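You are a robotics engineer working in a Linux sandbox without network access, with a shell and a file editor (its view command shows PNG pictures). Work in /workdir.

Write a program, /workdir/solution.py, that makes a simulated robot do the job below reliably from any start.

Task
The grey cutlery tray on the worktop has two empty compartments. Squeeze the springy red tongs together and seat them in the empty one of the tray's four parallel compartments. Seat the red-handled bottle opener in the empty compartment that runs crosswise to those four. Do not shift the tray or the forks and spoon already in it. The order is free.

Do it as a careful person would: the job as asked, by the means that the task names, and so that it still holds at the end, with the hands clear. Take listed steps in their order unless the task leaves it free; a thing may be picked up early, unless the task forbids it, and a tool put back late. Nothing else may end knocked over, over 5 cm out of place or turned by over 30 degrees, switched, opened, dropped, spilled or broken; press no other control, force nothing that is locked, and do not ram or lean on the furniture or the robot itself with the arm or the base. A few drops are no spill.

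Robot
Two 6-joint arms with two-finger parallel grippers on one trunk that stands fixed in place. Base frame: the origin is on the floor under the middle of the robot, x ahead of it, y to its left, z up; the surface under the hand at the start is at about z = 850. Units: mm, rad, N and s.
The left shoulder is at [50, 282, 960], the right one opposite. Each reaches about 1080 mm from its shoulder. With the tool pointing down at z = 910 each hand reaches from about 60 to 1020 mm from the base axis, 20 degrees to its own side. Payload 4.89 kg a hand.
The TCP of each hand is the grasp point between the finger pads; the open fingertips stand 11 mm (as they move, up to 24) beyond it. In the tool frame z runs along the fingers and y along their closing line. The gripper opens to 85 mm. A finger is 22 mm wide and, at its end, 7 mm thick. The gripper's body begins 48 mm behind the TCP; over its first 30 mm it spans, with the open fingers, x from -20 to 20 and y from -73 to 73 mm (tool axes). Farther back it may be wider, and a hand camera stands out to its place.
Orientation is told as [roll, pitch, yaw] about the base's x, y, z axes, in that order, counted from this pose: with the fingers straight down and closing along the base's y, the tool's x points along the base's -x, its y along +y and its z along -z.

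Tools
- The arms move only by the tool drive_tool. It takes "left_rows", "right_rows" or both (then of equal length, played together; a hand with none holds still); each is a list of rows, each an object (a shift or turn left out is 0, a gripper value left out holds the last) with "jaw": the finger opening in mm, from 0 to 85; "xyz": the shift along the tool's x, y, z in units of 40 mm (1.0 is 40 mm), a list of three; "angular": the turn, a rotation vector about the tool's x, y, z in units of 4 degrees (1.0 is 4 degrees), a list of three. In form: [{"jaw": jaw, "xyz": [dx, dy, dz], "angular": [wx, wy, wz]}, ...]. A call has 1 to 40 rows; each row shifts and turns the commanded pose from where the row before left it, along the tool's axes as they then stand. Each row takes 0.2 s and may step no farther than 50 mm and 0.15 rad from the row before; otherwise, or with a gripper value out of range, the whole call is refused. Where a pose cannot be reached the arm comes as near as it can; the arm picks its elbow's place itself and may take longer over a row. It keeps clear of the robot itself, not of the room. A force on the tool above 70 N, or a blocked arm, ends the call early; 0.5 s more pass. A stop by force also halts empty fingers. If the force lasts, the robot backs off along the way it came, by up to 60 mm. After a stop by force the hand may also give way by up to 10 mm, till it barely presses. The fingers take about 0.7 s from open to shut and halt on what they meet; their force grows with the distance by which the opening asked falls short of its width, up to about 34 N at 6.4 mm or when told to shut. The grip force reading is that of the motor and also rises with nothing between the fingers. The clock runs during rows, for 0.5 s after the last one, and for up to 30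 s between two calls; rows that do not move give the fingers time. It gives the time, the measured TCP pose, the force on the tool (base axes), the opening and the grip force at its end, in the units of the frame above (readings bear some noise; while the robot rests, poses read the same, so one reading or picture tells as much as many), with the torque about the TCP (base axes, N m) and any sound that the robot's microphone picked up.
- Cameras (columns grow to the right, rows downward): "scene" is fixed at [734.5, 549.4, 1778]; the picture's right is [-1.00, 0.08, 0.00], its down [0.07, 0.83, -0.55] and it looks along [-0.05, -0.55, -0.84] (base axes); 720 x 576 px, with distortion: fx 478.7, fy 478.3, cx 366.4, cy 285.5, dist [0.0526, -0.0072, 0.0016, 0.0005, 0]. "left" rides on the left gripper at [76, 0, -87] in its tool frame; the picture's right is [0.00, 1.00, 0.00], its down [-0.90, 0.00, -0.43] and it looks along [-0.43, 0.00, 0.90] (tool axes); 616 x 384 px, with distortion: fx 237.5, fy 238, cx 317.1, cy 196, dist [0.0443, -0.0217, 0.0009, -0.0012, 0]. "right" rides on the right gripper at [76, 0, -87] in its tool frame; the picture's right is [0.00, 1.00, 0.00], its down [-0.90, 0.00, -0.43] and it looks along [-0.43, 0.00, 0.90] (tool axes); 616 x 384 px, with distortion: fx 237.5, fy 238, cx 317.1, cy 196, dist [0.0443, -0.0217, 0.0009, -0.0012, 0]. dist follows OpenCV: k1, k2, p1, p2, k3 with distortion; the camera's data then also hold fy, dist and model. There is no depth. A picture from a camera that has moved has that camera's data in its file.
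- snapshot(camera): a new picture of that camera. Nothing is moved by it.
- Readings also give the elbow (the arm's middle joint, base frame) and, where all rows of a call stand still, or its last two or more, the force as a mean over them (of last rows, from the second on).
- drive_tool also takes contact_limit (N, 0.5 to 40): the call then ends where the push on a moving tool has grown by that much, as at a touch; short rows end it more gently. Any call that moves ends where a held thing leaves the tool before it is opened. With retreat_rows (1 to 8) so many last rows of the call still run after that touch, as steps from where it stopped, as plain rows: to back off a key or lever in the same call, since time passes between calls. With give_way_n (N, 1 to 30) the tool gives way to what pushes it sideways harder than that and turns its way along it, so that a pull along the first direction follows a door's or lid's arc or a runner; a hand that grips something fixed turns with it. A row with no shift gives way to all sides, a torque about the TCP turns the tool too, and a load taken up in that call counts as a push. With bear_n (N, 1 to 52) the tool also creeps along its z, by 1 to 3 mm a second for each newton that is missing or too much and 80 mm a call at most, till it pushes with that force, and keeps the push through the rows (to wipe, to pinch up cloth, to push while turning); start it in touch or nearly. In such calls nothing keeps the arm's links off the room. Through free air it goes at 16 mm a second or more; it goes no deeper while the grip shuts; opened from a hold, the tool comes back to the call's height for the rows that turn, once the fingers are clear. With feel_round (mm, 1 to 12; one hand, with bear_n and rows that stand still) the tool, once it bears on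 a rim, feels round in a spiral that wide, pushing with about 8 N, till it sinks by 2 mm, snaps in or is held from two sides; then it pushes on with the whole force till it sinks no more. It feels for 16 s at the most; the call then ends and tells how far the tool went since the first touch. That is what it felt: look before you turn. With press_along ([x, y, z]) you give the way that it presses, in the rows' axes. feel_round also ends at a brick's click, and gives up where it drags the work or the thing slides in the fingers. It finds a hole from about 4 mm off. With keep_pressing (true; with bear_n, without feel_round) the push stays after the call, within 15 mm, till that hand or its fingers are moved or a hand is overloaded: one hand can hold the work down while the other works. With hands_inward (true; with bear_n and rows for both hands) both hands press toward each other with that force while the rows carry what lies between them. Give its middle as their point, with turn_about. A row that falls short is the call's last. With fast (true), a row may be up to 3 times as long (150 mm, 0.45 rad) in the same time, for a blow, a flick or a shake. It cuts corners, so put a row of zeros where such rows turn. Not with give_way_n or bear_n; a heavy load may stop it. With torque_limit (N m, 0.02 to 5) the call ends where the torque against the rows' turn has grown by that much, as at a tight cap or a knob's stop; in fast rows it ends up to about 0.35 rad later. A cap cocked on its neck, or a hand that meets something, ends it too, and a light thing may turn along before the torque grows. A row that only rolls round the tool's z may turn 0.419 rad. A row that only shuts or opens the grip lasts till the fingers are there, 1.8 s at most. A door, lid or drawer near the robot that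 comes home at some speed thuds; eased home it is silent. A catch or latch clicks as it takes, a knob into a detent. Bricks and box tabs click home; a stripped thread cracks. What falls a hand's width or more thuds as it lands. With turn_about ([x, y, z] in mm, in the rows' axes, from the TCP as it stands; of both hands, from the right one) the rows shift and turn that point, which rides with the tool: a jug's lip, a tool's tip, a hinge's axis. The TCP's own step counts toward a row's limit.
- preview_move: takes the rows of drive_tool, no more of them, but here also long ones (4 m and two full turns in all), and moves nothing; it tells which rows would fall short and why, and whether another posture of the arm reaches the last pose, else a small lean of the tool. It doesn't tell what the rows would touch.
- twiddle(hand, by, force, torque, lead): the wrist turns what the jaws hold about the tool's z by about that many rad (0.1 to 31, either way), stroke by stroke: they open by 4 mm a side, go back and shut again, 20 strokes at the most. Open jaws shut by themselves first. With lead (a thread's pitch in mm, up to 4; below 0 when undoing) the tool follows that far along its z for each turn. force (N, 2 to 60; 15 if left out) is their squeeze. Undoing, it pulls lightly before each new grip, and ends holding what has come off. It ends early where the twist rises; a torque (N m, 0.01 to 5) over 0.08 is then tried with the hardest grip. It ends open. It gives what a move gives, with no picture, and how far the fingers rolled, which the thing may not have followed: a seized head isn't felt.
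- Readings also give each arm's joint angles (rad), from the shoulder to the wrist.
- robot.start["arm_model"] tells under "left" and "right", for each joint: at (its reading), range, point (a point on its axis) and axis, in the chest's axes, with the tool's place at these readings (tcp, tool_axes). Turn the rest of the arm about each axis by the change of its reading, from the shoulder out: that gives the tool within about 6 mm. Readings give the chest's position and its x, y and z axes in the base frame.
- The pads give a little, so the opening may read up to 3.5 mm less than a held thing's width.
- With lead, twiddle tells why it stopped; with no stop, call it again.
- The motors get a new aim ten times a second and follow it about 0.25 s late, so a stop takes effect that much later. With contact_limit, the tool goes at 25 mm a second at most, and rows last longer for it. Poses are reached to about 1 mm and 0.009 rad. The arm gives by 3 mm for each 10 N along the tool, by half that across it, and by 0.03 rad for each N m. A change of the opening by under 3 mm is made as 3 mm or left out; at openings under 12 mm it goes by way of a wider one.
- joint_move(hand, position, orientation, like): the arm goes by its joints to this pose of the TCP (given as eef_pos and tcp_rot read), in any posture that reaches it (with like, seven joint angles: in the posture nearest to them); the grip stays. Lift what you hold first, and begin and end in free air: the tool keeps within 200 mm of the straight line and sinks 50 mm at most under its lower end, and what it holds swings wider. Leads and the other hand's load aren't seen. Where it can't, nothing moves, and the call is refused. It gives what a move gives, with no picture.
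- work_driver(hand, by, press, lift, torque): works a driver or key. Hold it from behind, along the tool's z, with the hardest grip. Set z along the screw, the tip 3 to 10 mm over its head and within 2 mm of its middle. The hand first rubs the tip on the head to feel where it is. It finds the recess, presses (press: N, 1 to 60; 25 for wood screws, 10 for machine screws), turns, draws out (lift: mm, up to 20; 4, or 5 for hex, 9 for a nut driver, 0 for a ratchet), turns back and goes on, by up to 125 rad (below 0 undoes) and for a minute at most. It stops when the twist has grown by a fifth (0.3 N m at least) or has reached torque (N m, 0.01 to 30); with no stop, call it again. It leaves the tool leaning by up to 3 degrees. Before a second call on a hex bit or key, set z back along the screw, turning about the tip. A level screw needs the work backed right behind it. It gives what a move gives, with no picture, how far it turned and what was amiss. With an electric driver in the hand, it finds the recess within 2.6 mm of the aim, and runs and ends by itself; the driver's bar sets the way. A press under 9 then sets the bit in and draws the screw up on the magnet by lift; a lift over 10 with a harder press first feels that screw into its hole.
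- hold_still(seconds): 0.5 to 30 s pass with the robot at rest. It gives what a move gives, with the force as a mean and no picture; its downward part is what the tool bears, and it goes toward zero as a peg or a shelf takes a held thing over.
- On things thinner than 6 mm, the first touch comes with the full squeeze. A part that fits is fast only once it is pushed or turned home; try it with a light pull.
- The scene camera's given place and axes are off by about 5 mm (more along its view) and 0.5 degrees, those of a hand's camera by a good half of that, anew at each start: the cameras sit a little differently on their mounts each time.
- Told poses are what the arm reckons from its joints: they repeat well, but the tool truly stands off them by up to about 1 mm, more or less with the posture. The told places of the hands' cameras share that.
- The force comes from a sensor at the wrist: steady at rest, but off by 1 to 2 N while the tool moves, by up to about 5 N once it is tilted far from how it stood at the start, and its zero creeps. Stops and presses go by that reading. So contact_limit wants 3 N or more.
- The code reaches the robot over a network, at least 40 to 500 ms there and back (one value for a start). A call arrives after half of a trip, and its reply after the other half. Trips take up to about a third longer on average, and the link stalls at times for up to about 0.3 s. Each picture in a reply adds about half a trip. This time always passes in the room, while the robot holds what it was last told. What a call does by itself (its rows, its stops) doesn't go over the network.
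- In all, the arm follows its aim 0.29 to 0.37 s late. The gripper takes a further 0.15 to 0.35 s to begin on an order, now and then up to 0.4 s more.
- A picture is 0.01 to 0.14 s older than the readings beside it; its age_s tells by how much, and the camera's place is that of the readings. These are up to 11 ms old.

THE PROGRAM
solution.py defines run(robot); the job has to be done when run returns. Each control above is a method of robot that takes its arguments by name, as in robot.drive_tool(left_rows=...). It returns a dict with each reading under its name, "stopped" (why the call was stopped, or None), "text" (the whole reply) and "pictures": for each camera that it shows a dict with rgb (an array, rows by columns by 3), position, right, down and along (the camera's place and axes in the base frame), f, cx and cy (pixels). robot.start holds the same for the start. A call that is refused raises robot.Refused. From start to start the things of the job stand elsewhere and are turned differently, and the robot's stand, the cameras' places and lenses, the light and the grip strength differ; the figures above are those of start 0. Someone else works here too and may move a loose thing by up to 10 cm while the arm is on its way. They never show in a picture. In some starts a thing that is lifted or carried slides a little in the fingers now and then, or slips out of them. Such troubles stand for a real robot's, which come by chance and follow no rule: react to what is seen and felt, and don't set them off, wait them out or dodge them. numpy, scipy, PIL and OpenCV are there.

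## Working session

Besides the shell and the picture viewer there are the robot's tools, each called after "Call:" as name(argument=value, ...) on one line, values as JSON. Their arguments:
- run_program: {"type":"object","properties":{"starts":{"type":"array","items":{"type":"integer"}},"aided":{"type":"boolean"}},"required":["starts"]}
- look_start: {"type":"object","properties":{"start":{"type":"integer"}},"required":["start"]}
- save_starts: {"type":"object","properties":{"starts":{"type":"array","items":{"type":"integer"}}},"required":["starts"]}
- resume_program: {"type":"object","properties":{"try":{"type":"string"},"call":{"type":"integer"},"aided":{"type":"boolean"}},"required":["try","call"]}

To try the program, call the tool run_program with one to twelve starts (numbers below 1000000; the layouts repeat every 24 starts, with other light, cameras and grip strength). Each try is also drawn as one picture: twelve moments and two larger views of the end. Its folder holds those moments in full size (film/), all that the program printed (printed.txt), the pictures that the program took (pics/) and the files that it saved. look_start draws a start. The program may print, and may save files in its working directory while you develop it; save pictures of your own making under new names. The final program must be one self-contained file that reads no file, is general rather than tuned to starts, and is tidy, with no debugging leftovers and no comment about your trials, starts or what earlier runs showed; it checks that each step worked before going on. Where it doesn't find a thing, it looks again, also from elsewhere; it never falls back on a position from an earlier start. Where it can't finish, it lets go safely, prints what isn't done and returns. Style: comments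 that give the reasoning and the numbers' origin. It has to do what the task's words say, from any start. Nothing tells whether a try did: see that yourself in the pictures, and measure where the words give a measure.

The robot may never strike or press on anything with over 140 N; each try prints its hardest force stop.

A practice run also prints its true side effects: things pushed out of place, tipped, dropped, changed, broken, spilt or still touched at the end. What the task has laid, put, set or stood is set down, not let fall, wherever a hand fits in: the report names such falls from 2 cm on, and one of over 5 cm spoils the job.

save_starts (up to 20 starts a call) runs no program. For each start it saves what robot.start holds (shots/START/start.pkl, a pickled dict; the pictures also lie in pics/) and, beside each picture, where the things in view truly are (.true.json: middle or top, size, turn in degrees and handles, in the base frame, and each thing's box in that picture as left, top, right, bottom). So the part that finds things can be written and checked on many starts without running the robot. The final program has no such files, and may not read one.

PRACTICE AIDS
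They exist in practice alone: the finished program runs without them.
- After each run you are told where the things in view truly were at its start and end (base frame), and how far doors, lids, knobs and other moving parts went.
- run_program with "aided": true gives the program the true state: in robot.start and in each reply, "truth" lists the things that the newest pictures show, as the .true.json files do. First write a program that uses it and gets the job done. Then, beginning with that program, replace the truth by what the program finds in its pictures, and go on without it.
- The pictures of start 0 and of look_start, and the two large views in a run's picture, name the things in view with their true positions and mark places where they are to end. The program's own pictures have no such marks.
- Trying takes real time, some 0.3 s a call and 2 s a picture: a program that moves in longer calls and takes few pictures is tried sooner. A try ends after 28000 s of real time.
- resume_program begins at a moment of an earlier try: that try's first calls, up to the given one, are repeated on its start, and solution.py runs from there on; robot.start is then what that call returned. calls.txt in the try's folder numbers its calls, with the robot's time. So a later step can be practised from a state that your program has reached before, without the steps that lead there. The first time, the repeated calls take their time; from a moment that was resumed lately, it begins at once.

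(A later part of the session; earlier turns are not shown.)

```bash
cd /workdir/dev; cat p1_head.py p2_view.py p3_tray.py
```

```text
"""Seat the tongs and the bottle opener in the cutlery tray.

Units are mm, rad and N; places are in the base frame unless said otherwise.
"""
from contextlib import suppress
from dataclasses import dataclass, replace

import cv2
import numpy as np
from scipy.ndimage import gaussian_filter1d, map_coordinates, uniform_filter1d
from scipy.optimize import least_squares
from scipy.spatial import KDTree
from scipy.spatial.transform import Rotation

TABLE = 850.0                      # worktop height, from the robot's description
UP = np.array([0.0, 0.0, 1.0])

# The tray's measures, in its own frame: origin in the middle, y along the four
# parallel compartments and toward the crosswise one.
TRAY_HALF = (138.6, 173.7)         # outline of the rim
RIM, DIVIDER_TOP, FLOOR = TABLE + 50, TABLE + 46.2, TABLE + 4
LANE_PITCH = 68.0                  # dividers stand at x = -68, 0 and 68
CROSS_DIVIDER = 105.0
LANE_ENDS = (-170.0, 104.0)        # inner length of a parallel compartment: 274
CROSS_MIDDLE, CROSS_HALF_LENGTH = 138.0, 135.0


class Trouble(Exception):
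    """A step did not work; the message says what was seen or felt."""


class NotFound(Trouble):
    """Something was looked for everywhere, in vain."""


def heading(angle):
    """Level unit vector at this angle from the base's x."""
    return np.array([np.cos(angle), np.sin(angle), 0.0])


def wrap(angle):
    return (angle + np.pi) % (2 * np.pi) - np.pi


def turn(axis, angle):
    return Rotation.from_euler(axis, angle).as_matrix()


def box(xs, ys, zs):
    return np.array([(x, y, z) for x in xs for y in ys for z in zs], float)


@dataclass(frozen=True)
class Pose:
    """A frame: its origin and its axes (as columns). Spread is the tongs' opening."""
    at: np.ndarray
    axes: np.ndarray
    spread: float = 0.0

    def outer(self, points):
        return np.asarray(points, float) @ self.axes.T + self.at

    def inner(self, points):
        return (np.asarray(points, float) - self.at) @ self.axes

    def carry(self, pose):
        """A pose given in this frame, told in the base frame."""
        return Pose(self.outer(pose.at), self.axes @ pose.axes, pose.spread)

    def relate(self, pose):
        """A pose given in the base frame, told in this frame."""
        return Pose(self.inner(pose.at), self.axes.T @ pose.axes, pose.spread)

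    def moved(self, shift=(0, 0, 0), spin=(0, 0, 0), spread=0.0):
        """Shifted and turned along its own axes."""
        return Pose(self.outer(shift), self.axes @ Rotation.from_rotvec(spin).as_matrix(),
                    self.spread + spread)

    def raised(self, by):
        return replace(self, at=self.at + by * UP)

    @property
    def yaw(self):
        return np.arctan2(self.axes[1, 0], self.axes[0, 0])


def level(x, y, z, yaw, spread=0.0):
    return Pose(np.array([x, y, z], float), turn("z", yaw), spread)


# ---------------------------------------------------------------- pictures

def fingertip_reach(opening):
    """How far the fingertips stand beyond the TCP: 11 open, 24 shut, on a 57 mm link."""
    return np.sqrt(57.0 ** 2 - (opening / 2 - 5) ** 2) - 32.5


def gripper_solids(opening):
    """Convex lumps, in the tool frame, that cover the gripper as its camera sees it."""
    inner, tip = opening / 2, fingertip_reach(opening)
    solids = [box((-38, 38), (-38, 38), (-80, -69))]
    for side in (-1, 1):
        pad = box((-11, 11), (inner, inner + 12), (tip - 38, tip))
        knuckle = box((-14, 14), (inner, inner + 32), (tip - 56, tip - 35))
        link = np.vstack([box((-20, 20), (inner + 1, inner + 14), (tip - 50, tip - 39)),
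                          box((-20, 20), (7, 20), (-80,))])
        crank = np.vstack([box((-14, 14), (inner + 14, inner + 32), (tip - 50,)),
                           box((-14, 14), (30, 73), (-85,))])
        solids += [solid * (1, side, 1) for solid in (pad, knuckle, link, crank)]
    return solids


class View:
    """One picture with its camera. Mount is that camera's (shared) correction."""

    def __init__(self, picture, mount=None, tool=None, opening=0.0):
        self.origin = np.array(picture["position"], float)
        self.axes = np.array([picture[k] for k in ("right", "down", "along")], float)
        self.focal = np.array([picture["f"], picture.get("fy", picture["f"])])
        self.centre = np.array([picture["cx"], picture["cy"]])
        self.dist = np.array(picture.get("dist", np.zeros(5)), float)
        self.mount = np.zeros(6) if mount is None else mount
        rgb = cv2.GaussianBlur(picture["rgb"].astype(np.float32), (0, 0), 0.6)
        self.luma, self.white = rgb.mean(axis=2), rgb.min(axis=2)
        light = np.log(self.luma + 10)
        self.detail = light - cv2.GaussianBlur(light, (0, 0), 3)
        self.clear = np.ones(self.luma.shape, np.float32)
        if tool is not None:
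            self._mask_gripper(tool, opening)
        self._measure_red(rgb)

    def _mask_gripper(self, tool, opening):
        for solid in gripper_solids(opening):
            local = (tool.outer(solid) - self.eye()) @ self.axes.T
            pixels = local[:, :2] / np.maximum(local[:, 2:], 5) * self.focal + self.centre
            cv2.fillConvexPoly(self.clear, cv2.convexHull(pixels.astype(np.int32)), 0)
        # 7 px more cover the mount's 3 mm of play at the fingers' distance.
        self.clear = cv2.erode(self.clear, np.ones((15, 15), np.uint8))

    def _measure_red(self, rgb):
        # Worktop and tray are near grey, so the pale pixels tell the colour cast.
        top = rgb.max(axis=2)
        pale = (self.white > 0.65 * top) & (self.white > 60) & (top < 250)
        if pale.sum() > 500:
            rgb = rgb / np.median(rgb[pale] / self.luma[pale][:, None], axis=0)
        r, g, b = np.moveaxis(rgb, 2, 0)
        # Wood, teapot and labels are brown or orange (green well over blue). The
        # measure is linear, so that blur leaves its edges where they are.
        self.redness = np.maximum(r - g - 1.5 * np.maximum(g - b, 0), 0).astype(np.float32)
        self.red = np.clip((self.redness / (r + 20) - 0.15) / 0.2, 0, 1).astype(np.float32)

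    def eye(self, mount=None):
        mount = self.mount if mount is None else mount
        return self.origin + mount[:3] @ self.axes

    def project(self, points, mount=None):
        mount = self.mount if mount is None else mount
        axes = Rotation.from_rotvec(mount[3:]).as_matrix() @ self.axes
        local = (np.asarray(points, float) - self.eye(mount)) @ axes.T
        depth = np.maximum(local[..., 2], 1e-3)
        x, y = np.clip(local[..., 0] / depth, -9, 9), np.clip(local[..., 1] / depth, -9, 9)
        k1, k2, p1, p2 = self.dist[:4]
        r2 = np.minimum(x * x + y * y, 2.6)    # the lens model holds to the corners only
        gain = 1 + k1 * r2 + k2 * r2 * r2
        bent = np.stack([x * gain + 2 * p1 * x * y + p2 * (r2 + 2 * x * x),
                         y * gain + p1 * (r2 + 2 * y * y) + 2 * p2 * x * y], axis=-1)
        return bent * self.focal + self.centre

    @staticmethod
    def sample(image, pixels):
        """Values at these pixels; 0 outside the picture."""
        return map_coordinates(image, [pixels[..., 1], pixels[..., 0]], order=1)

    def sees(self, pixels):
        return self.sample(self.clear, pixels) > 0.99

    def from_above(self, image, frame, xs, ys):
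        """The image laid on the frame's x-y plane, indexed [x, y]."""
        grid = np.stack(np.meshgrid(xs, ys, [0.0], indexing="ij"), axis=-1)[:, :, 0]
        return cv2.remap(image, self.project(frame.outer(grid)).astype(np.float32), None,
                         cv2.INTER_LINEAR)


def profiles(view, image, pixels, normals, span):
    """The image across a line, every half pixel, averaged 1 px to both sides along it."""
    steps = np.arange(-span, span + 0.25, 0.5)
    across = pixels[:, None] + steps[:, None] * normals[:, None]
    along = (normals[:, ::-1] * (1, -1))[:, None]
    values = np.mean([view.sample(image, across + k * along) for k in (-1, 0, 1)], axis=0)
    return steps, values, view.sees(across)


def best_peaks(steps, response, seen, span):
    """Offset and height of each row's peak, the nearer ones being preferred."""
    inner = response[:, 1:-1]
    usable = (inner >= response[:, :-2]) & (inner > response[:, 2:]) & (np.abs(steps[1:-1]) <= span)
    usable &= uniform_filter1d(seen.astype(float), 7, axis=1)[:, 1:-1] > 0.99
    k = (inner * usable / (1 + (steps[1:-1] / span) ** 2)).argmax(axis=1)
    rows = np.arange(len(k))
    before, peak, after = (response[rows, k + i] for i in range(3))
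    between = 0.25 * (after - before) / np.maximum(2 * peak - before - after, 1e-6)
    return steps[k + 1] + np.clip(between, -0.25, 0.25), peak * usable[rows, k]


# ---------------------------------------------------------------- the tray

def tray_lines():
    """(from, to, is_rim): the dividers' bright tops, and the rim's outline clockwise."""
    (w, h), top = TRAY_HALF, DIVIDER_TOP
    lines = [((k * LANE_PITCH, -160, top), (k * LANE_PITCH, 95, top), False) for k in (-1, 0, 1)]
    lines.append(((-125, CROSS_DIVIDER, top), (125, CROSS_DIVIDER, top), False))
    for s in (-1, 1):                          # stopping short of the round corners
        lines.append(((s * w, s * 158, RIM), (s * w, -s * 158, RIM), True))
        lines.append(((-s * 123, s * h, RIM), (s * 123, s * h, RIM), True))
    return [(np.array(a), np.array(b), is_rim) for a, b, is_rim in lines]


def tray_walls():
    """Points along the tops of the dividers and of the rim, which is 9 wide."""
    def dots(half):
        return np.linspace(-half, half, 120)

    walls = [box(np.arange(-1, 2) * LANE_PITCH, np.linspace(*LANE_ENDS, 100), (DIVIDER_TOP,)),
             box(dots(TRAY_HALF[0]), (CROSS_DIVIDER,), (DIVIDER_TOP,))]
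    for w, h in np.add(TRAY_HALF, [[-3], [6]]):
        walls += [box((-w, w), dots(h), (RIM,)), box(dots(w), (-h, h), (RIM,))]
    return np.vstack(walls)


def search_tray(views):
    """Rough tray poses, best first: its lines are slid over the views laid flat."""
    cell, middle = 3.0, np.array([650.0, 0.0, RIM - 2])
    span = np.arange(-540, 541, cell)          # all that both arms reach
    size = len(span)
    flat = []
    for view in views:
        light = np.log(view.luma + 10)
        ridge = cv2.morphologyEx(light, cv2.MORPH_TOPHAT, np.ones((5, 5), np.uint8))
        flat.append([view.from_above(cv2.blur(image, (2, 2), anchor=(0, 0)), level(*middle, 0), span, span)
                     for image in (light, ridge, view.clear)])
    found = []
    for degrees in range(0, 180, 2):
        spin = cv2.getRotationMatrix2D(((size - 1) / 2,) * 2, -degrees, 1.0)
        step, line = np.zeros((2, 2, size, size), np.float32), np.zeros((2, size, size), np.float32)
        for images in flat:
            light, ridge, clear = (cv2.warpAffine(i, spin, (size, size)) for i in images)
            clear = cv2.erode(clear, np.ones((5, 5), np.uint8)) > 0.99
            for axis in (0, 1):
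                rise = (np.roll(light, -1, axis) - np.roll(light, 1, axis)) * clear
                thin = (ridge - np.maximum(np.roll(ridge, 2, axis), np.roll(ridge, -2, axis))) * clear
                # Capped, so that one hard edge can't stand in for all the lines.
                step[axis, 0] = np.maximum(step[axis, 0], np.clip(-rise / 0.25, 0, 1))
                step[axis, 1] = np.maximum(step[axis, 1], np.clip(rise / 0.25, 0, 1))
                line[axis] = np.maximum(line[axis], np.clip(thin / 0.08, 0, 1))
        for flip in (1, -1):
            score = 0
            for a, b, is_rim in tray_lines():
                axis = int(a[1] == b[1])
                centre = flip * (a + b)[:2] / 2
                image = step[axis, int(centre[axis] > 0)] if is_rim else line[axis]
                mean = uniform_filter1d(image, int(np.linalg.norm(b - a) / cell), axis=1 - axis)
                score = score + np.roll(mean, tuple(-np.round(centre / cell).astype(int)), (0, 1))
            i, j = np.unravel_index(score.argmax(), score.shape)
            yaw = np.radians(degrees)
            x, y, _ = level(*middle, yaw).outer([span[i], span[j], 0])
            found.append((score[i, j], level(x, y, 0, yaw + (flip < 0) * np.pi)))
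    poses = []
    for _, pose in sorted(found, key=lambda item: -item[0]):
        if all(abs(wrap(pose.yaw - other.yaw)) > 0.1 for other in poses):
            poses.append(pose)
    return poses


def match_tray(view, tray, span):
    """Points of the tray's lines, the pixels where they show, the lines' normals,
    and how many points were looked for."""
    matches, sought = [], 0
    for a, b, is_rim in tray_lines():
        outward = np.cross(UP, b - a)
        if is_rim and (tray.inner(view.eye()) - a) @ outward > 0:
            continue                           # from outside, the wall shows below the rim
        points = np.linspace(a, b, 32)
        pixels = view.project(tray.outer(points))
        normals = np.gradient(pixels, axis=0)[:, ::-1] * (1, -1)
        normals /= np.linalg.norm(normals, axis=1, keepdims=True) + 1e-9
        aside = view.project(tray.outer(points + outward / 100)) - pixels
        normals *= np.sign((normals * aside).sum(axis=1, keepdims=True))
        steps, light, seen = profiles(view, view.luma, pixels, normals, span + 4)
        if is_rim:
            response = 2 * gaussian_filter1d(light, 1.5, axis=1, order=1)
        else:
            # A 2.5 mm top looks wider from near by; the filter's width goes with it.
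            width = np.clip(1.2 * view.focal[0] / (view.eye()[2] - a[2]), 1.0, 3.0) * 2
            response = -width ** 2 * gaussian_filter1d(light, width, axis=1, order=2)
        offset, height = best_peaks(steps, response, seen, span)
        visible = view.sees(pixels)
        good = visible & (height > (0.03 if is_rim else 0.012) * light.mean(axis=1))
        sought += visible.sum()
        matches.append(np.hstack([points, pixels + offset[:, None] * normals, normals])[good])
    matches = np.vstack(matches)
    return matches[:, :3], matches[:, 3:5], matches[:, 5:], sought


def fit_tray(views, tray, calibrate=False):
    """The tray's pose from its lines, and the share of them that fit within 1 px.

    With calibrate, the views are of one camera, and its mount is corrected too:
    seen from several sides, the tray agrees with itself only for the true mount.
    """
    mount = views[0].mount.copy() if calibrate else None
    play = np.repeat([2.0, 0.004], 3)          # how far off a hand camera is said to be
    for span in (9, 5, 3, 2):
        matches = [match_tray(view, tray, span) for view in views]
        if sum(len(points) for points, *_ in matches) < 30:
            return tray, 0.0

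        def misses(x):
            pose = tray.moved((x[0], x[1], 0), (0, 0, x[2] / 200))
            trial = x[3:] * play if calibrate else None
            return np.concatenate([((view.project(pose.outer(points), trial) - pixels) * normals).sum(axis=1)
                                   for view, (points, pixels, normals, _) in zip(views, matches)])

        # Neighbouring points err alike, so all count as fewer than they are.
        first = np.r_[0, 0, 0, mount / play] if calibrate else np.zeros(3)
        x = least_squares(lambda x: np.r_[misses(x), x[:3] / 30, x[3:] * 0.7], first,
                          loss="soft_l1", f_scale=0.5).x
        share = (np.abs(misses(x)) < 1).sum() / max(sum(m[3] for m in matches), 100)
        tray = tray.moved((x[0], x[1], 0), (0, 0, x[2] / 200))
        if calibrate:
            mount = views[0].mount[:] = x[3:] * play
    return tray, share


def find_tray(views):
    """The best fitting of the likeliest rough poses, and its share."""
    return max((fit_tray(views, pose) for pose in search_tray(views)[:3]), key=lambda fit: fit[1])


def lane_middle(index):
    return (index - 1.5) * LANE_PITCH


def lane_clutter(views, tray):
    """Contrast along each parallel compartment's floor; steel glints, bare plastic doesn't."""
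    clutter = np.full(4, np.nan)
    for index in range(4):
        floor = tray.moved((lane_middle(index), np.mean(LANE_ENDS), FLOOR + 8))
        xs, ys = np.arange(-16.0, 17), np.arange(-100.0, 101)
        for view in views:
            light = np.log(view.from_above(view.luma, floor, xs, ys) + 10)
            seen = view.from_above(view.clear, floor, xs, ys).min(axis=0) > 0.99
            eye = floor.inner(view.eye())
            # The 34 mm of wall must leave the floor's middle in sight.
            if seen.mean() > 0.6 and abs(eye[0]) * 34 / eye[2] < 25:
                along = np.abs(light - np.median(light[:, seen], axis=1, keepdims=True))
                detail = np.abs(along - cv2.blur(along, (15, 1)))[:, seen]
                clutter[index] = np.fmax(clutter[index], np.percentile(detail, 95))
    return clutter


def front_edge(views, tray):
    """The x at which the pale worktop begins, seen to both sides of the tray."""
    xs, ys = np.arange(-450.0, 1, 5), np.r_[-450.0:-230:5, 230:450:5]
    votes = 0
    for view in views:
        white, clear = (view.from_above(image, level(*tray.at[:2], TABLE, 0), xs, ys)
                        for image in (view.white, view.clear))
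        votes += np.where(white > 0.75 * np.percentile(white, 85), 1, -1) * (clear > 0.99)
    return tray.at[0] + xs[np.cumsum(votes.sum(axis=1)).argmin()]
```

```bash
cd /workdir/dev; cat p4_shapes.py p4b_relief.py p5_arm.py
```

```text
# ---------------------------------------------------------------- the two red things

def rings(stations):
    """Points of a body of revolution about x, from (x, radius) pairs."""
    angles = np.linspace(0, 2 * np.pi, 12, endpoint=False)
    return np.array([(x, r * np.cos(a), r * np.sin(a)) for x, r in stations for a in angles])


class Tongs:
    """Frame: origin on the hinge at half height, x toward the tips, z along the hinge.
    Spread is how far each arm is turned from where the spring holds it.
    The measures are the tongs' own, taken from close pictures."""
    name = "tongs"
    rest_height = 15.0                         # the hinge pin is 30 long
    ends, middle = (-10.0, 262.0), 126.0
    # Where they are best held. Their balance lies farther out, but here the seated tongs
    # are 33 wide, and a compartment's walls let the fingers open to no more than 38.
    waist = 98.0
    held_spread, seated_spread = -0.131, -0.033    # tips together; tips on a compartment's walls
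    anchors = ((90, 18), (90, -18), (40, 0))   # red for sure, so a search can start there
    SLEEVE, PADDLE = (18.2, 159.5), (206.1, 260.0)     # the red stretches of an arm

    @classmethod
    def half_width(cls, x, spread=0.0):
        """From the middle to an arm's outer face; the arms are 3 thick."""
        return np.interp(x, cls.SLEEVE + cls.PADDLE, (9.9, 25.9, 30.3, 35.6)) + spread * x

    @classmethod
    def on_arms(cls, xs, spread, aside=0.0):
        ys = cls.half_width(xs, spread) - 1.5 + aside
        return np.vstack([np.c_[xs, side * ys, 0 * xs] for side in (1, -1)])

    @classmethod
    def parts(cls, spread):
        """Convex pieces that are red: two sleeves, two paddles, the cap on the hinge."""
        sleeve = [(x, 7) for x in cls.SLEEVE]
        paddle = list(zip((206.1, 222, 238, 249, 257, 260), (3, 10, 13, 12, 7, 2)))
        arm = [np.vstack([box((x,), cls.half_width(x) - np.array([0, 3]), (-h, h)) for x, h in stations])
               @ turn("z", spread).T for stations in (sleeve, paddle)]
        cap = rings([(12, 7.5), (14.5, 7.5)])[:, ::-1]
        return arm + [part * (1, -1, 1) for part in arm] + [cap]

    @classmethod
    def template(cls, spread):
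        """Points that are red, and points beside them that are not."""
        red = np.r_[np.arange(22, 158, 7), np.arange(212, 256, 5)]
        steel = np.r_[np.arange(172, 200, 4), 270, 276]
        return cls.on_arms(red, spread), np.vstack([
            cls.on_arms(red, spread, 13), cls.on_arms(red[red > 70], spread, -13), cls.on_arms(steel, spread)])


class Opener:
    """Frame: origin in its middle, x toward the steel loop, z across the loop's plane.
    The measures are the opener's own, taken from close pictures."""
    name = "bottle opener"
    rest_height = 11.5
    ends, middle = (-70.0, 70.0), 0.0
    waist = -10.0                              # on the handle, near the balance
    held_spread = seated_spread = 0.0
    anchors = ((-25, 0), (-50, 0))
    HANDLE = ((-70, 5.0), (-61, 9.8), (-38, 11.3), (19, 7.7))

    @staticmethod
    def half_width(x, spread=0.0):
        return np.where(np.asarray(x) < 25, 11.3, 21.0)    # the handle; the loop

    @classmethod
    def parts(cls, spread):
        return [rings(cls.HANDLE)]

    @staticmethod
    def template(spread):
        along = np.arange(-62, 16, 6)
        return box(along, (-5.5, 0, 5.5), (0,)), np.vstack([
            box(along, (-18, 18), (0,)), box((-84, -78, 27, 33), (-8, -4, 0, 4, 8), (0,))])


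def search_shape(view, shape, height):
    """The level pose at this height whose template best covers red, and that score."""
    cell, reach = 2.0, 300                     # every template is shorter than reach
    corner = np.array([200.0, -950.0]) - reach
    xs, ys = np.arange(0, 900 + 2 * reach, cell), np.arange(0, 1900 + 2 * reach, cell)
    frame = level(*corner, height, 0)
    # Closing fills the white glints on the red; what isn't seen counts as half red.
    red = cv2.morphologyEx(view.red, cv2.MORPH_CLOSE, np.ones((3, 3), np.uint8)) * view.clear
    red, clear = (view.from_above(image, frame, xs, ys) for image in (red, view.clear))
    border = int(reach / cell)
    seeds = np.argwhere(red[border:-border, border:-border] > 0.5) + border
    if len(seeds) < 20:
        return None, 0.0
    seeds = seeds[::len(seeds) // 600 + 1]
    thick = cv2.dilate(red, np.ones((2, 2), np.uint8)) + 0.3 * (1 - clear)
    on, off = shape.template(0.0)
    best = (0.0, None)
    for yaw in np.radians(np.arange(0, 360, 2)):
        for anchor in shape.anchors:
            def cover(image, points):
                steps = np.round((points - (*anchor, 0)) @ turn("z", yaw).T / cell).astype(int)
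                return image[seeds[:, :1] + steps[:, 0], seeds[:, 1:] + steps[:, 1]].mean(axis=1)
            score = cover(thick, on) - 1.5 * cover(red, off)
            if score.max() > best[0]:
                place = level(*(corner + cell * seeds[score.argmax()]), height, yaw)
                best = (score.max(), place.moved((-anchor[0], -anchor[1], 0)))
    return best[1], best[0]


def match_outline(view, shape, pose, span):
    """Like match_tray, for the outline of the red parts. Points are told as a part's
    two corners and a share, so that they follow the tongs' spread."""
    parts = shape.parts(pose.spread)
    shown = [view.project(pose.outer(part)).astype(np.float32) for part in parts]
    hulls = [cv2.convexHull(pixels, returnPoints=False)[:, 0] for pixels in shown]
    rows, first = [], 0
    for index, (pixels, hull) in enumerate(zip(shown, hulls)):
        others = [shown[k][hulls[k]] for k in range(len(parts)) if k != index]
        for i, j in zip(hull, np.roll(hull, -1)):
            edge = pixels[j] - pixels[i]
            length = np.linalg.norm(edge)
            count = int(min(length, 600) / 3 + 0.7)
            for share in (np.arange(count) + 0.5) / max(count, 1):
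                at = pixels[i] + share * edge
                if all(cv2.pointPolygonTest(o, (float(at[0]), float(at[1])), True) < -2 for o in others):
                    rows.append((first + i, first + j, share, *at, edge[1] / length, -edge[0] / length))
        first += len(pixels)
    rows = np.array(rows).reshape(-1, 7)
    rows = rows[view.sees(rows[:, 3:5])]
    if not len(rows):
        return rows, 0
    steps, redness, seen = profiles(view, view.redness, rows[:, 3:5], rows[:, 5:], span + 3)
    offset, height = best_peaks(steps, -2 * gaussian_filter1d(redness, 1.2, axis=1, order=1), seen, span)
    rows[:, 3:5] += offset[:, None] * rows[:, 5:]
    return rows[height > max(0.25 * np.percentile(height, 75), 2.0)], len(rows)


def fit_shape(views, shape, pose, play, spans=(12, 7, 4, 2.5)):
    """Pose fitted to the red outline, and the share of the outline that fits.

    Play tells how far the first guess may be off along and about its x, y, z and
    in spread; where it is 0, that value is known.
    """
    play = np.array(play, float)
    guess, x = pose, np.zeros(8)               # the eighth is the blur's widening, in px

    def posed(x):
        return guess.moved(x[:3] * play[:3], x[3:6] * play[3:6], x[6] * play[6])

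    for span in spans:
        matches = [match_outline(view, shape, posed(x), span) for view in views]
        if sum(len(rows) for rows, _ in matches) < 15:
            return pose, 0.0

        def misses(x):
            trial = posed(x)
            corners = trial.outer(np.vstack(shape.parts(trial.spread)))
            result = []
            for view, (rows, _) in zip(views, matches):
                a, b = corners[rows[:, 0].astype(int)], corners[rows[:, 1].astype(int)]
                a, b = view.project(a), view.project(b)
                result.append(((a + rows[:, 2:3] * (b - a) - rows[:, 3:5]) * rows[:, 5:]).sum(axis=1) + 0.4 * x[7])
            return np.concatenate(result)

        x = least_squares(lambda x: np.r_[misses(x), x], x, loss="soft_l1", f_scale=0.7, max_nfev=25).x
    return posed(x), (np.abs(misses(x)) < 1.5).sum() / max(sum(n for _, n in matches), 30)



def steel_glints(views, pose):
    """Fine contrast all over the place where the opener's loop would lie."""
    loop = pose.outer(box(np.arange(30, 70, 2), np.arange(-20, 21, 2), (0,)))
    return np.mean([np.median(np.abs(view.sample(view.detail * view.clear, view.project(loop)))) for view in views])


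def sight(views, shape, expected):
    """The thing's pose from several views, however it lies, and the share that fits."""
    guesses = [expected] if expected else []
    for view in views:
        for ground in (TABLE, RIM - 10):       # on the worktop, or sagging across the tray
            pose, score = search_shape(view, shape, ground + shape.rest_height)
            if score > 0.3:
                guesses.append(pose)
    if not guesses:
        return None, 0.0
    springy = shape is Tongs
    play = (10, 10, 20, 0.2 * springy, 0.2, 0.1, 0.02 * springy)
    pose, share = max((fit_shape(views, shape, guess, play) for guess in guesses), key=lambda fit: fit[1])
    if shape is Opener:
        # The handle looks much the same from either end; the loop tells them apart.
        reverse = pose.moved((-51, 0, 0), (0, 0, np.pi))
        if steel_glints(views, reverse) > steel_glints(views, pose):
            pose, share = fit_shape(views, shape, reverse, play)
    # Pictures tell height less well than the worktop does, if that is what it lies on.
    flat = level(*pose.at[:2], TABLE + shape.rest_height, pose.yaw)
    if np.abs(flat.inner(pose.outer(box((shape.waist, shape.middle), (0,), (0,))))[:, 2]).max() < 9:
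        flat, flat_share = fit_shape(views, shape, flat, (10, 10, 0, 0, 0, 0.1, 0))
        if flat_share > share - 0.15:
            return flat, flat_share
    return pose, share


def fit_held_tongs(view, taken, along):
    """How far tongs taken at x = along have slid and tipped, and the share that fits.

    Between flat pads they can do nothing else. Either way they stay in the middle
    columns of the picture, and only the rows where red begins and ends change.
    """
    middle = int(view.project(taken.outer((along, 0, 0)))[0])
    seen = np.cumprod(view.clear[:, middle - 14:middle + 15].min(axis=1))      # down to the fingers
    red = view.red[:, middle - 14:middle + 15].max(axis=1) * seen
    # Between two rows, this rises by the red rows less those that aren't.
    tally = np.r_[0, np.cumsum(2 * red - seen)]
    slides, tips = np.meshgrid(np.arange(-15, 15.1, 0.25), np.radians(np.arange(-15, 50, 0.5)))
    cos, sin = np.cos(tips)[..., None], np.sin(tips)[..., None]
    score = 0
    for part in Tongs.parts(taken.spread)[:2]:                                 # one arm tells all
        x, y, z = np.broadcast_arrays(part[:, 0] + slides[..., None] - along, part[:, 1], part[:, 2])
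        rows = view.project(taken.outer(np.stack([along + x * cos + z * sin, y, z * cos - x * sin], axis=-1)))[..., 1]
        first, last = (np.interp(row + 0.5, np.arange(len(tally)), tally) for row in (rows.min(-1), rows.max(-1)))
        score = score + last - first
    # Among poses that look alike, the least moved is the likeliest.
    best = np.argmax(score - (slides / 8) ** 2 - (tips / 0.15) ** 2)
    return slides.flat[best], tips.flat[best], score.flat[best] / max(red.sum(), 40)


# ---------------------------------------------------------------- what stands in the way

class Relief:
    """Heights around a place, from views of it taken from three sides.

    A level plane is swept up through the views; each detail of one view lies at
    the height where the others show the same. That finds rims and edges, even a
    glass's, and they are what a hand meets on its way down.
    """
    CELL = 2.0
    SPAN = np.arange(-260, 261, CELL)

    def __init__(self, views, shape, pose, tray):
        self.frame = level(*pose.outer((shape.waist, 0, 0))[:2], TABLE, 0)
        points = np.vstack([self._sweep(view, [other for other in views if other is not view]) for view in views])
        points = self.frame.outer(points[points[:, 2] > 15])       # shadows and stains lie lower
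        x, y, _ = pose.inner(points).T
        own = (np.abs(y) < shape.half_width(x) + 10) & (np.abs(x - shape.middle) < np.ptp(shape.ends) / 2 + 20)
        # The tray is known better than it is seen from here.
        over_tray = (np.abs(tray.inner(points)[:, :2]) < np.add(TRAY_HALF, 8)).all(axis=1)
        points = points[~own & ~over_tray]
        # A rim gives a row of points, a chance likeness only a few.
        neighbours = KDTree(points).query_ball_point(points, 8, return_length=True)
        self.points = np.vstack([points[neighbours >= 8], tray.outer(tray_walls())])

    def room(self, tool, opening):
        """The least gap that the gripper leaves, coming down along its fingers to this pose."""
        x, y, z = tool.inner(self.points).T
        back = fingertip_reach(opening) - z                        # from the fingertips
        # A finger is 7 thick at its end and 13 at the pad's root; the knuckles stand out
        # 20 more. The linkage is 40 deep, and the round base begins 69 behind the TCP.
        half_y = opening / 2 + np.interp(back, (0, 35, 46, 70), (7, 13, 32, 36))
        half_x = np.interp(back, (35, 50), (11, 20))
        to_fingers = np.max([np.abs(x) - half_x, np.abs(y) - half_y, -back], axis=0)
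        to_base = np.maximum(np.hypot(x, y) - 42, z + 69)
        return min(to_fingers.min(), to_base.min())

    def _sweep(self, view, others):
        def flat(view, image):
            return view.from_above(image, self.frame, self.SPAN, self.SPAN)

        def mean(image):
            return cv2.blur(image, (7, 7))

        # Red is left out: one arm of the tongs is too easily taken for the other.
        clear = flat(view, view.clear * (cv2.dilate(view.red, np.ones((7, 7), np.uint8)) < 0.5))
        detail, eye = flat(view, view.detail), self.frame.inner(view.eye())
        others = [(flat(other, other.detail), flat(other, other.clear), self.frame.inner(other.eye()))
                  for other in others]
        power = mean(detail ** 2)
        heights, scores = np.arange(0, 121, 3.0), []
        for height in heights:
            worst = np.where(mean(clear) > 0.99, 1.0, -1.0)
            for other_detail, other_clear, other_eye in others:
                # Where a ray through this plane lands on the worktop for the other eye.
                near, far = 1 - height / eye[2], 1 - height / other_eye[2]
                shift = (eye * (1 - near) - other_eye * (1 - far) + self.SPAN[0] * (near - far)) / far / self.CELL
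                warp = np.array([[near / far, 0, shift[1]], [0, near / far, shift[0]]])
                seen, there = (cv2.warpAffine(image, warp, detail.shape, flags=cv2.INTER_LINEAR | cv2.WARP_INVERSE_MAP)
                               for image in (other_detail, other_clear))
                likeness = 2 * mean(detail * seen) / (power + mean(seen ** 2) + 0.02 ** 2)
                worst = np.minimum(worst, np.where(mean(there) > 0.99, likeness, -1))
            scores.append(worst)
        scores = np.array(scores)
        best = heights[scores.argmax(axis=0)]
        sure = (scores.max(axis=0) > 0.6) & (detail ** 2 > power)
        sure &= scores.max(axis=0) > np.where(np.abs(heights[:, None, None] - best) > 12, scores, -1).max(axis=0) + 0.1
        cells = np.argwhere(sure)
        ground = np.c_[self.SPAN[cells], np.zeros(len(cells))]
        return ground + (eye - ground) * (best[sure] / eye[2])[:, None]


# ---------------------------------------------------------------- the arms

class Arm:
    """One arm with its gripper and camera."""

    # From the arm model: upper arm and forearm add up to 817, the last joint rolls
    # +-3.025. A little is kept in hand of both.
    STRETCH, ROLL = 810.0, 2.99
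    STILL = {"xyz": [0.0, 0.0, 0.0]}

    def __init__(self, robot, side):
        self.robot, self.side = robot, side
        self.sign = 1 if side == "left" else -1
        self.mount = np.zeros(6)
        self._read(robot.start)
        # Rows add to the commanded pose, not to the measured one, so it is kept here.
        self.aim = self.tool
        self.jaw = None

    def _read(self, reply):
        def reading(name):
            return np.array(reply[f"{self.side}_{name}"], float)

        axes = Rotation.from_euler("xyz", reading("tcp_rot")).as_matrix() @ np.diag([-1.0, 1.0, -1.0])
        self.tool = Pose(reading("eef_pos"), axes)
        self.opening = float(reading("grip_width"))

    def posture(self, tool):
        """Shoulder-to-wrist distance, the last joint's angle, and the way the arm points.

        The lengths are the arm model's: its foot, the wrist's 134 mm offset from the
        arm's plane, the 100 mm wrist link, and 242 mm from there to the TCP.
        """
        x, _, z = tool.axes.T
        wrist = tool.at - 242 * z - (60, 420 * self.sign, 960)
        swing = np.arcsin(min(134 / np.hypot(*wrist[:2]), 1))
        azimuth = np.arctan2(wrist[1], wrist[0]) + self.sign * swing
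        link = np.cross(z, heading(azimuth + np.pi / 2))
        link /= np.linalg.norm(link)
        span = wrist - 100 * link
        roll = np.arctan2(-x @ np.cross(link, z), -x @ link)
        return np.hypot(span @ heading(azimuth), span[2]), roll, heading(azimuth)

    def nearest(self, tool):
        """This pose, drawn in and turned back as far as the arm's limits ask."""
        for _ in range(4):
            stretch, roll, outward = self.posture(tool)
            tool = Pose(tool.at - max(stretch - self.STRETCH, 0) * outward,
                        turn("z", np.clip(roll, -self.ROLL, self.ROLL) - roll) @ tool.axes)
        return tool

    def brought_to(self, tool, x, y, z):
        """This pose at another place, with the last joint rolled just as far."""
        roll = self.posture(tool)[1]
        tool = replace(tool, at=np.array([x, y, z]))
        for _ in range(3):
            tool = replace(tool, axes=turn("z", wrap(roll - self.posture(tool)[1])) @ tool.axes)
        return tool

    def _path(self, start, goal, step):
        # The hand turns the way that doesn't lead through the last joint's stop.
        roll = self.posture(goal)[1] - self.posture(start)[1]
        twist = roll + wrap(goal.yaw - start.yaw - roll)
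        lean = Rotation.from_matrix((turn("z", twist) @ start.axes).T @ goal.axes).as_rotvec()
        count = int(max(np.linalg.norm(goal.at - start.at) / step,
                        (abs(twist) + np.linalg.norm(lean)) / min(step / 100, 0.12))) + 1
        return [self.nearest(Pose(start.at + t * (goal.at - start.at),
                                  turn("z", t * twist) @ start.axes).moved(spin=t * lean))
                for t in np.arange(1, count + 1) / count]

    def _drive(self, rows, **options):
        try:
            reply = self.robot.drive_tool(**{f"{self.side}_rows": rows}, **options)
        except self.robot.Refused as refusal:
            raise Trouble(f"the {self.side} arm refused a move: {refusal}") from refusal
        self._read(reply)
        return reply["stopped"]

    def feel(self, *goals, step, limit=None):
        """Go straight from goal to goal, step mm a row; tell why it stopped early, if it did."""
        path = [self.aim]
        for goal in goals:
            path += self._path(path[-1], self.nearest(goal), step)
        steps = [a.relate(b) for a, b in zip(path, path[1:])]
        rows = [{"xyz": (s.at / 40).tolist(),
                 "angular": (Rotation.from_matrix(s.axes).as_rotvec(degrees=True) / 4).tolist()}
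                for s in steps] + [self.STILL] * 2      # time to settle for a picture
        options = {"contact_limit": limit} if limit else {}
        stopped = None
        while rows and not stopped:
            stopped, rows = self._drive(rows[:40], **options), rows[40:]
            self.aim = self.tool
        if not stopped and np.linalg.norm(self.tool.at - path[-1].at) > 6:
            stopped = "it fell short"
        if not stopped:
            self.aim = path[-1]
        return stopped

    def move(self, *goals, step=36):
        """Go through free air."""
        stopped = self.feel(*goals, step=step)
        if stopped:
            raise Trouble(f"the {self.side} arm was stopped: {stopped}")

    def rise(self, height):
        if self.aim.at[2] < height - 1:
            self.move(self.aim.raised(height - self.aim.at[2]))

    def set_jaw(self, opening):
        if opening != self.jaw:
            self.jaw = opening
            self._drive([{"jaw": float(opening)}] + [self.STILL] * 3)

    @property
    def holding(self):
        """Told to shut, yet held apart; the squeezed tongs are 10 wide at least."""
        return self.jaw == 0 and self.opening > 5

    def view(self, picture):
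        return View(picture, self.mount, self.tool, self.opening)

    def look(self):
        return self.view(self.robot.snapshot(camera=self.side)["pictures"][self.side])


def pointing_down(x, y, z, camera_side):
    """Tool pose with the fingers straight down and the camera toward that heading."""
    return level(x, y, z, camera_side).moved(spin=(np.pi, 0, 0))
```

```bash
cd /workdir/dev; cat p6_job.py
```

```text
# ---------------------------------------------------------------- grips and seats

class Grip:
    """A way to take a thing: the pads meet its axis at x = along.

    Pitch leans the hand away from its camera, roll leans it across the thing.
    A thing that isn't held fit for the tray is first moved to where it can be.
    """

    def __init__(self, shape, along, camera_side, pitch, roll, fit_for_tray):
        self.along, self.fit_for_tray = along, fit_for_tray
        self.cost = abs(along - shape.waist) / 40 + abs(pitch) + 2 * abs(roll) + camera_side / 50 + 5 * (not fit_for_tray)
        # A pad is 22 wide; 7 of air are left on either side.
        self.opening = round(2 * float(shape.half_width(along + 11))) + 14
        # Shut fingertips stand 24 beyond the TCP. They end just past the thing's axis,
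        # which keeps them off the worktop and their thick roots above the tray's walls.
        back = (0, 0, -shape.rest_height / 2 - 10.6 - 10 * abs(roll))
        upright = pointing_down(along, 0, 0, camera_side).moved(spin=(0, pitch, 0))
        self.tool = replace(upright, axes=turn("x", roll) @ upright.axes).moved(back)
        # The tongs line up with the pads as these shut, and the opener's handle is round.
        self.held = upright.moved(back).relate(level(0, 0, 0, 0, shape.held_spread))


def grips(shape):
    rolls = (0, 0.15, -0.15, 0.3, -0.3)
    if shape is Opener:
        return [Grip(shape, shape.waist + shift, side, pitch, roll, True)
                for shift in (0, -15, -30, 10) for side in (0, np.pi) for pitch in (0, 0.15, 0.3) for roll in rolls]
    # Pitched by 0.3, the camera sees as far as the paddles, and so how the tongs are held.
    return [Grip(shape, shape.waist + shift, side, pitch, roll, (shift, side, pitch) == (0, 0, 0.3))
            for shift in range(-51, 52, 17) for side in (0, np.pi) for pitch in (0, 0.3) for roll in rolls]


def seats(shape, lane):
    """(cost, pose on the way in, seated pose) in the tray's frame."""
    height = FLOOR + shape.rest_height
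    if shape is Opener:
        # Off the middle, or with the hand leaning, an arm may reach where else it can't.
        poses = [(abs(x) / 300 + 5 * abs(roll), level(x, CROSS_MIDDLE, height, yaw).moved(spin=(roll, 0, 0)))
                 for yaw in (0, np.pi) for x in (0, 30, -30, 54, -54) for roll in (0, 0.08, -0.08)]
        return [(cost, pose, pose) for cost, pose in poses]
    # The tongs are 272 long and the compartment 274. Slanted by 8 degrees they are
    # 3 shorter, and still 7 clear of the walls.
    middles = [level(lane_middle(lane), np.mean(LANE_ENDS), height, yaw, shape.seated_spread)
               for yaw in (np.pi / 2, -np.pi / 2)]
    return [(0.0, *(middle.moved(spin=(0, 0, angle)).moved((-shape.middle, 0, 0)) for angle in (slant, 0)))
            for middle in middles for slant in np.radians((8, -8))]


def tool_for(place, held):
    """Where the tool is when what it holds lies at this place."""
    return place.carry(held.relate(level(0, 0, 0, 0)))


@dataclass(frozen=True)
class Plan:
    arm: Arm
    grip: Grip
    entry: Pose = None                         # without these the thing is only moved
    seat: Pose = None


# ---------------------------------------------------------------- the job

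LOOKOUT = TABLE + 270              # the camera sees the whole tray; the fingers clear the toaster
CARRY = TABLE + 170                # what is held hangs 40 above the glass and the mugs
OVER_RIM = RIM - FLOOR + 10        # above its seat, where a thing is still clear of the tray
PARK = (480, 470)                  # to the arm's own side, out of the other's way
ATTEMPTS = 10


class Job:
    def __init__(self, robot):
        self.arms = [Arm(robot, side) for side in ("right", "left")]
        self.arm = self.arms[0]                # the one at work
        pictures = robot.start["pictures"]
        self.first_views = [arm.view(pictures[arm.side]) for arm in self.arms] + [View(pictures["scene"])]
        self.tray = find_tray(self.first_views)[0]
        self.lane = None                       # the empty parallel compartment
        self.aisle = None                      # the x along which things are carried
        self.surveyed = set()                  # arms whose camera is corrected on the tray
        self.last_seen = {}
        self.home = {}                         # where a thing first lay: there is room for it
        self.set_down = set()                  # things that the hand has set down in the tray
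        self.failed = []                       # tool poses from which nothing was taken

    # ---- looking

    def park(self, arm):
        place = pointing_down(PARK[0], arm.sign * PARK[1], LOOKOUT, np.pi)
        if np.linalg.norm(arm.aim.at - place.at) > 5:
            arm.rise(LOOKOUT - 40)
            arm.move(place)

    def use(self, arm):
        """Give this arm the room, and see that its camera is corrected."""
        for other in self.arms:
            if other is not arm:
                self.park(other)
        self.arm = arm
        if arm not in self.surveyed:
            self.survey()

    def orbit(self, place):
        """Three views of a place, the camera swinging round it on the wrist."""
        arm = self.arm
        arm.rise(LOOKOUT - 40)
        arm.set_jaw(85)
        centre = pointing_down(min(place[0], 850), place[1], LOOKOUT, 0)       # short of the wall's things
        centre = Pose(centre.at, turn("z", -arm.posture(centre)[1]) @ centre.axes)
        views = []
        for swing in np.array([1.5, 0, -1.5]) * np.copysign(1, arm.posture(arm.aim)[1]):
            arm.move(Pose(centre.at, turn("z", swing) @ centre.axes))
            views.append(arm.look())
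        return views

    def survey(self):
        """Find the tray and its empty compartment, and correct the camera on it."""
        for place in (self.tray.at, (600, 0), (600, 250), (600, -250)):
            self.arm.mount[:] = 0
            views = self.orbit(place)
            tray, share = find_tray(views)
            if share > 0.2 and np.linalg.norm(tray.at[:2] - place[:2]) > 60:
                views = self.orbit(tray.at)
                tray, share = find_tray(views)
            tray, share = fit_tray(views, tray, calibrate=True)
            # Bare plastic gives about 0.01, cutlery 0.1 or more.
            clutter = np.nan_to_num(lane_clutter(views, tray), nan=1)
            if share > 0.6 and (self.lane is not None or clutter.min() < 0.06):
                self.tray = tray
                self.lane = int(clutter.argmin()) if self.lane is None else self.lane
                # 170 from the edge, what slips out stays on the worktop, and the tongs can be
                # turned without meeting the toaster and the kettle, which stand 400 back.
                self.aisle = np.clip(front_edge(views, tray) + 170, tray.at[0] - 150, tray.at[0] + 30)
                self.surveyed.add(self.arm)
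                return
        raise NotFound("no tray with an empty compartment is to be seen")

    def follow_tray(self, views):
        """Correct the tray's pose, if these views show it; tell whether they do."""
        tray, share = fit_tray(views, self.tray)
        if share > 0.5:
            self.tray = tray
        return share > 0.5

    def likely_places(self, shape):
        if shape in self.last_seen:
            yield self.last_seen[shape].outer((shape.waist, 0, 0))
        pose, score = max((search_shape(view, shape, TABLE + shape.rest_height) for view in self.first_views),
                          key=lambda find: find[1])
        if score > 0.3:
            yield pose.outer((shape.waist, 0, 0))
        for aside in (0, -300, 300, -550, 550):                # along the worktop, views overlapping
            yield self.tray.at + (-100, aside, 0)

    def inspect(self, shape, place):
        def effort(arm):
            return arm.posture(pointing_down(*place[:2], LOOKOUT, 0))[0] - 120 * (arm is self.arm)

        self.use(min(self.arms, key=effort))
        views = self.orbit(place)
        return views, *sight(views, shape, self.last_seen.get(shape))

    def find(self, shape):
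        """The thing's pose, and views that have it in their middle."""
        for place in self.likely_places(shape):
            views, pose, share = self.inspect(shape, place)
            if share > 0.4:
                waist = pose.outer((shape.waist, 0, 0))
                if share < 0.6 or np.linalg.norm(waist[:2] - place[:2]) > 45:
                    views, pose, share = self.inspect(shape, waist)
            if share > 0.6:
                self.last_seen[shape] = pose
                self.home.setdefault(shape, level(*pose.at[:2], TABLE + shape.rest_height, pose.yaw))
                return pose, views
        raise NotFound(f"no {shape.name} to be seen on the worktop")

    def is_seated(self, shape, pose):
        ends = np.array(shape.ends)
        corners = np.vstack([np.c_[ends, side * shape.half_width(ends, pose.spread), 0 * ends] for side in (-1, 1)])
        x, y, z = self.tray.inner(pose.outer(corners)).T
        if shape is Tongs:
            across, along, half_length = x - lane_middle(self.lane), y - np.mean(LANE_ENDS), np.ptp(LANE_ENDS) / 2
        else:
            across, along, half_length = y - CROSS_MIDDLE, x, CROSS_HALF_LENGTH
        # The slack is for the pictures; an end that rests on a wall lies about 40 higher.
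        return (np.abs(across).max() < LANE_PITCH / 2 + 10 and np.abs(along).max() < half_length + 10
                and z.max() < FLOOR + shape.rest_height + 22)

    # ---- choosing

    def best_seat(self, arm, shape, held, roll):
        """Cost, entry and seat for a thing held so, the last joint being rolled so now."""
        options = [(8.0, None, None)]
        for cost, entry, seat in seats(shape, self.lane):
            stretches, rolls, _ = zip(*(arm.posture(tool_for(self.tray.carry(pose), held).raised(OVER_RIM))
                                        for pose in (entry, seat)))
            if max(stretches) < arm.STRETCH - 3 and np.abs(rolls).max() < arm.ROLL - 0.03 and np.ptp(rolls) < 1:
                options.append((cost + max(max(stretches) - 760, 0) / 300 + abs(rolls[0] - roll) / 30, entry, seat))
        return min(options, key=lambda option: option[0])

    def plan(self, shape, pose, views, least_room):
        """The best arm, grip and seat for a thing that lies so, or None."""
        relief = Relief(views, shape, pose, self.tray)
        at_home = np.linalg.norm(self.home[shape].at - pose.at) < 15
        options = []
        for grip in grips(shape):
            tool = pose.carry(grip.tool)
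            room = relief.room(tool, grip.opening)
            if room < least_room or tool.axes[2, 2] > -0.75:   # the hand leans by 40 degrees at most
                continue
            # 10 of room cover what the pictures may be off by. What failed is not tried again soon.
            cost = grip.cost + max(10 - room, 0) ** 2 / 12
            cost += sum(8 * np.exp(-np.linalg.norm(tool.outer((0, 0, -60)) - other.outer((0, 0, -60))) / 15)
                        for other in self.failed)
            for arm in self.arms:
                stretch, roll, _ = arm.posture(tool.raised(40))
                if stretch > arm.STRETCH:
                    continue
                seat_cost, entry, seat = (self.best_seat(arm, shape, grip.held, roll) if grip.fit_for_tray
                                          else (0.0, None, None))
                strain = 3 * max(abs(roll) - arm.ROLL, 0) + max(-arm.sign * tool.at[1], 0) / 400
                if seat or not at_home:
                    options.append((cost + seat_cost + strain, Plan(arm, grip, entry, seat)))
        return min(options, key=lambda option: option[0], default=(0, None))[1]

    # ---- handling

    def confirm(self, shape, pose):
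        """The thing's pose from near by; someone may have moved it meanwhile."""
        seen, share = fit_shape([self.arm.look()], shape, pose, (5, 5, 0, 0, 0, 0.05, 0))
        ends = box(shape.ends, (0,), (0,))
        if share < 0.5 or np.abs(seen.outer(ends) - pose.outer(ends)).max() > 10:
            raise Trouble(f"the {shape.name} no longer lay where seen")
        return seen

    def pick(self, shape, pose, grip):
        arm = self.arm
        tool = pose.carry(grip.tool)
        ready = tool.moved((0, 0, -100))       # the fingertips are still above the glass and the mugs
        arm.set_jaw(grip.opening)
        arm.move(ready.raised(LOOKOUT - 30 - ready.at[2]), ready)
        try:
            pose = self.confirm(shape, pose)
            tool = pose.carry(grip.tool)
            arm.feel(tool.moved((0, 0, -90)), tool, step=4, limit=5)
            if np.linalg.norm(arm.tool.at - tool.at) > 5:
                raise Trouble(f"something was in the way to the {shape.name}")
            self.confirm(shape, pose)
            arm.set_jaw(0)
            if not arm.holding or arm.opening > 28:            # the opener's handle is 23 thick
                raise Trouble(f"the fingers did not shut on the {shape.name}")
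        except Trouble:
            self.failed.append(tool)
            arm.set_jaw(grip.opening)
            arm.move(ready, step=10)
            raise

    def check_hold(self, shape, grip):
        """The thing in the tool's frame as a floor will level it (None if that can't be
        seen), and how far its lower end sags till then."""
        if not self.arm.holding:
            raise Trouble(f"the {shape.name} slipped out")
        if shape is Opener:
            return grip.held, 40.0             # it has room to spare, tipped by 30 degrees or not
        slide, tip, share = fit_held_tongs(self.arm.look(), self.arm.tool.carry(grip.held), grip.along)
        if share < 0.7:
            return None, 70.0
        return grip.held.moved((slide, 0, 0)), max((end - grip.along) * np.sin(tip) for end in shape.ends)

    def carry(self, shape, grip, place):
        """Bring the thing above a place."""
        arm = self.arm
        goal = tool_for(place, grip.held)
        front, aside = self.aisle, arm.aim.at[1]
        arm.rise(CARRY)
        height = CARRY + self.check_hold(shape, grip)[1] * (shape is Tongs)
        arm.move(arm.aim.raised(height - arm.aim.at[2]), arm.brought_to(arm.aim, front, aside, height),
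                 arm.brought_to(goal, front, aside, height))
        height = CARRY + self.check_hold(shape, grip)[1] * (shape is Tongs)
        arm.move(arm.brought_to(goal, front, aside, height), arm.brought_to(goal, front, goal.at[1], height),
                 goal.raised(height - goal.at[2]))

    def lower_into_tray(self, shape, plan):
        """Feel the way down to the compartment's floor; tell how the thing is held."""
        arm = self.arm

        def aim(entry):
            held, sag = self.check_hold(shape, plan.grip)
            if held is None:
                raise Trouble(f"could not see how the {shape.name} lay in the fingers")
            return held, tool_for(entry, held), OVER_RIM + sag

        for shift in (0, 2, -2, 4):
            entry = self.tray.carry(plan.entry).moved((shift, 0, 0))
            _, down, above = aim(entry)
            arm.move(down.raised(above + 15), step=20)
            held, down, above = aim(entry)
            # The floor levels a sagging thing against the pads' friction, with 3 to 7 N.
            arm.feel(down.raised(above + 10), down.raised(OVER_RIM), down.raised(-4), step=2.5, limit=9)
            # Caught on a wall with either end, it stops the hand at least 15 too high.
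            if arm.holding and arm.tool.at[2] < down.at[2] + 12:
                return held
            arm.move(down.raised(above + 30), step=10)
        raise Trouble(f"the {shape.name} kept catching on the tray")

    def put_in_tray(self, shape, plan):
        arm, springy = self.arm, shape is Tongs
        # With the tongs the hand goes 40 farther first, so that the far rim is in sight.
        self.carry(shape, plan.grip, self.tray.carry(plan.entry).moved((40 * springy, 0, 0)))
        # Seen from the very posture that sets the thing in, the arm's own error drops out.
        if not self.follow_tray([arm.look()]):
            self.surveyed.clear()
            raise Trouble("the tray was no longer where seen")
        held = self.lower_into_tray(shape, plan)
        seat = self.tray.carry(plan.seat)
        if springy:
            # Straightened 4 off the floor, so as not to drag the tray.
            down, lifted = tool_for(seat, held), arm.aim.raised(arm.tool.at[2] + 4 - arm.aim.at[2])
            arm.move(lifted, down.raised(lifted.at[2] - down.at[2]), step=2.5)
            # Any lower, and the opening fingers' knuckles would wedge on the walls' tops.
            arm.feel(down.raised(2.5), step=1, limit=3)
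        # The tongs' arms follow the pads until the walls hold them, and may still rub.
        # Toward the hinge they are narrower, so the fingers leave that way.
        arm.set_jaw(36 if springy else 29)
        away = replace(arm.aim, at=arm.aim.at - 25 * springy * seat.axes[:, 0]).raised(4)
        arm.move(away, away.raised(50), step=5)
        self.last_seen[shape] = seat
        self.set_down.add(shape)

    def lay_down(self, shape, grip):
        """Put what is held back where it first lay, or failing that on what is below."""
        arm, home = self.arm, self.home[shape]

        def strain(place):
            stretch, roll, _ = arm.posture(tool_for(place, grip.held))
            return max(stretch - arm.STRETCH, 0) + 100 * max(abs(roll) - arm.ROLL, 0)

        place = min((home, home.moved((2 * shape.middle, 0, 0), (0, 0, np.pi))), key=strain)
        with suppress(Trouble):
            self.carry(shape, grip, place)
        if arm.holding:
            arm.feel(arm.aim.raised(tool_for(place, grip.held).at[2] - 4 - arm.aim.at[2]), step=4, limit=14)
            arm.set_jaw(grip.opening)

    def deliver(self, shape, plan):
        """Take what is held to its seat, or else back to the worktop."""
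        self.set_down.discard(shape)
        try:
            if plan.seat:
                self.put_in_tray(shape, plan)
        finally:
            if self.arm.holding:
                self.lay_down(shape, plan.grip)
            if shape not in self.set_down:     # laid down or slipped out, it is below the hand
                self.last_seen[shape] = self.arm.tool.carry(plan.grip.held)

    def seat(self, shape):
        """Work on a thing until it is seen seated; tell whether it is."""
        for attempts_left in range(ATTEMPTS, -1, -1):
            try:
                pose, views = self.find(shape)
                self.follow_tray(views)
                seated = self.is_seated(shape, pose)
                if seated and shape in self.set_down or not attempts_left:
                    return seated
                # What has fallen into its place is taken again and set down, if the fingers fit in.
                plan = self.plan(shape, pose, views, least_room=0 if seated else -np.inf)
                if plan is None:
                    return seated
                self.use(plan.arm)
                self.pick(shape, pose, plan.grip)
                self.deliver(shape, plan)
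            except NotFound as trouble:
                print(f"Giving up: {trouble}.")
                break
            except Trouble as trouble:
                print(f"Looking again: {trouble}.")
        return False


def run(robot):
    job = Job(robot)
    # The tongs are looked at once more at the end, as the opener's turn may have upset them.
    seated = {shape.name: job.seat(shape) for shape in (Tongs, Opener, Tongs)}
    for arm in job.arms:
        with suppress(Trouble):
            job.park(arm)
    for name, done in seated.items():
        print(f"{name}: {'seated' if done else 'NOT seated'}")
```

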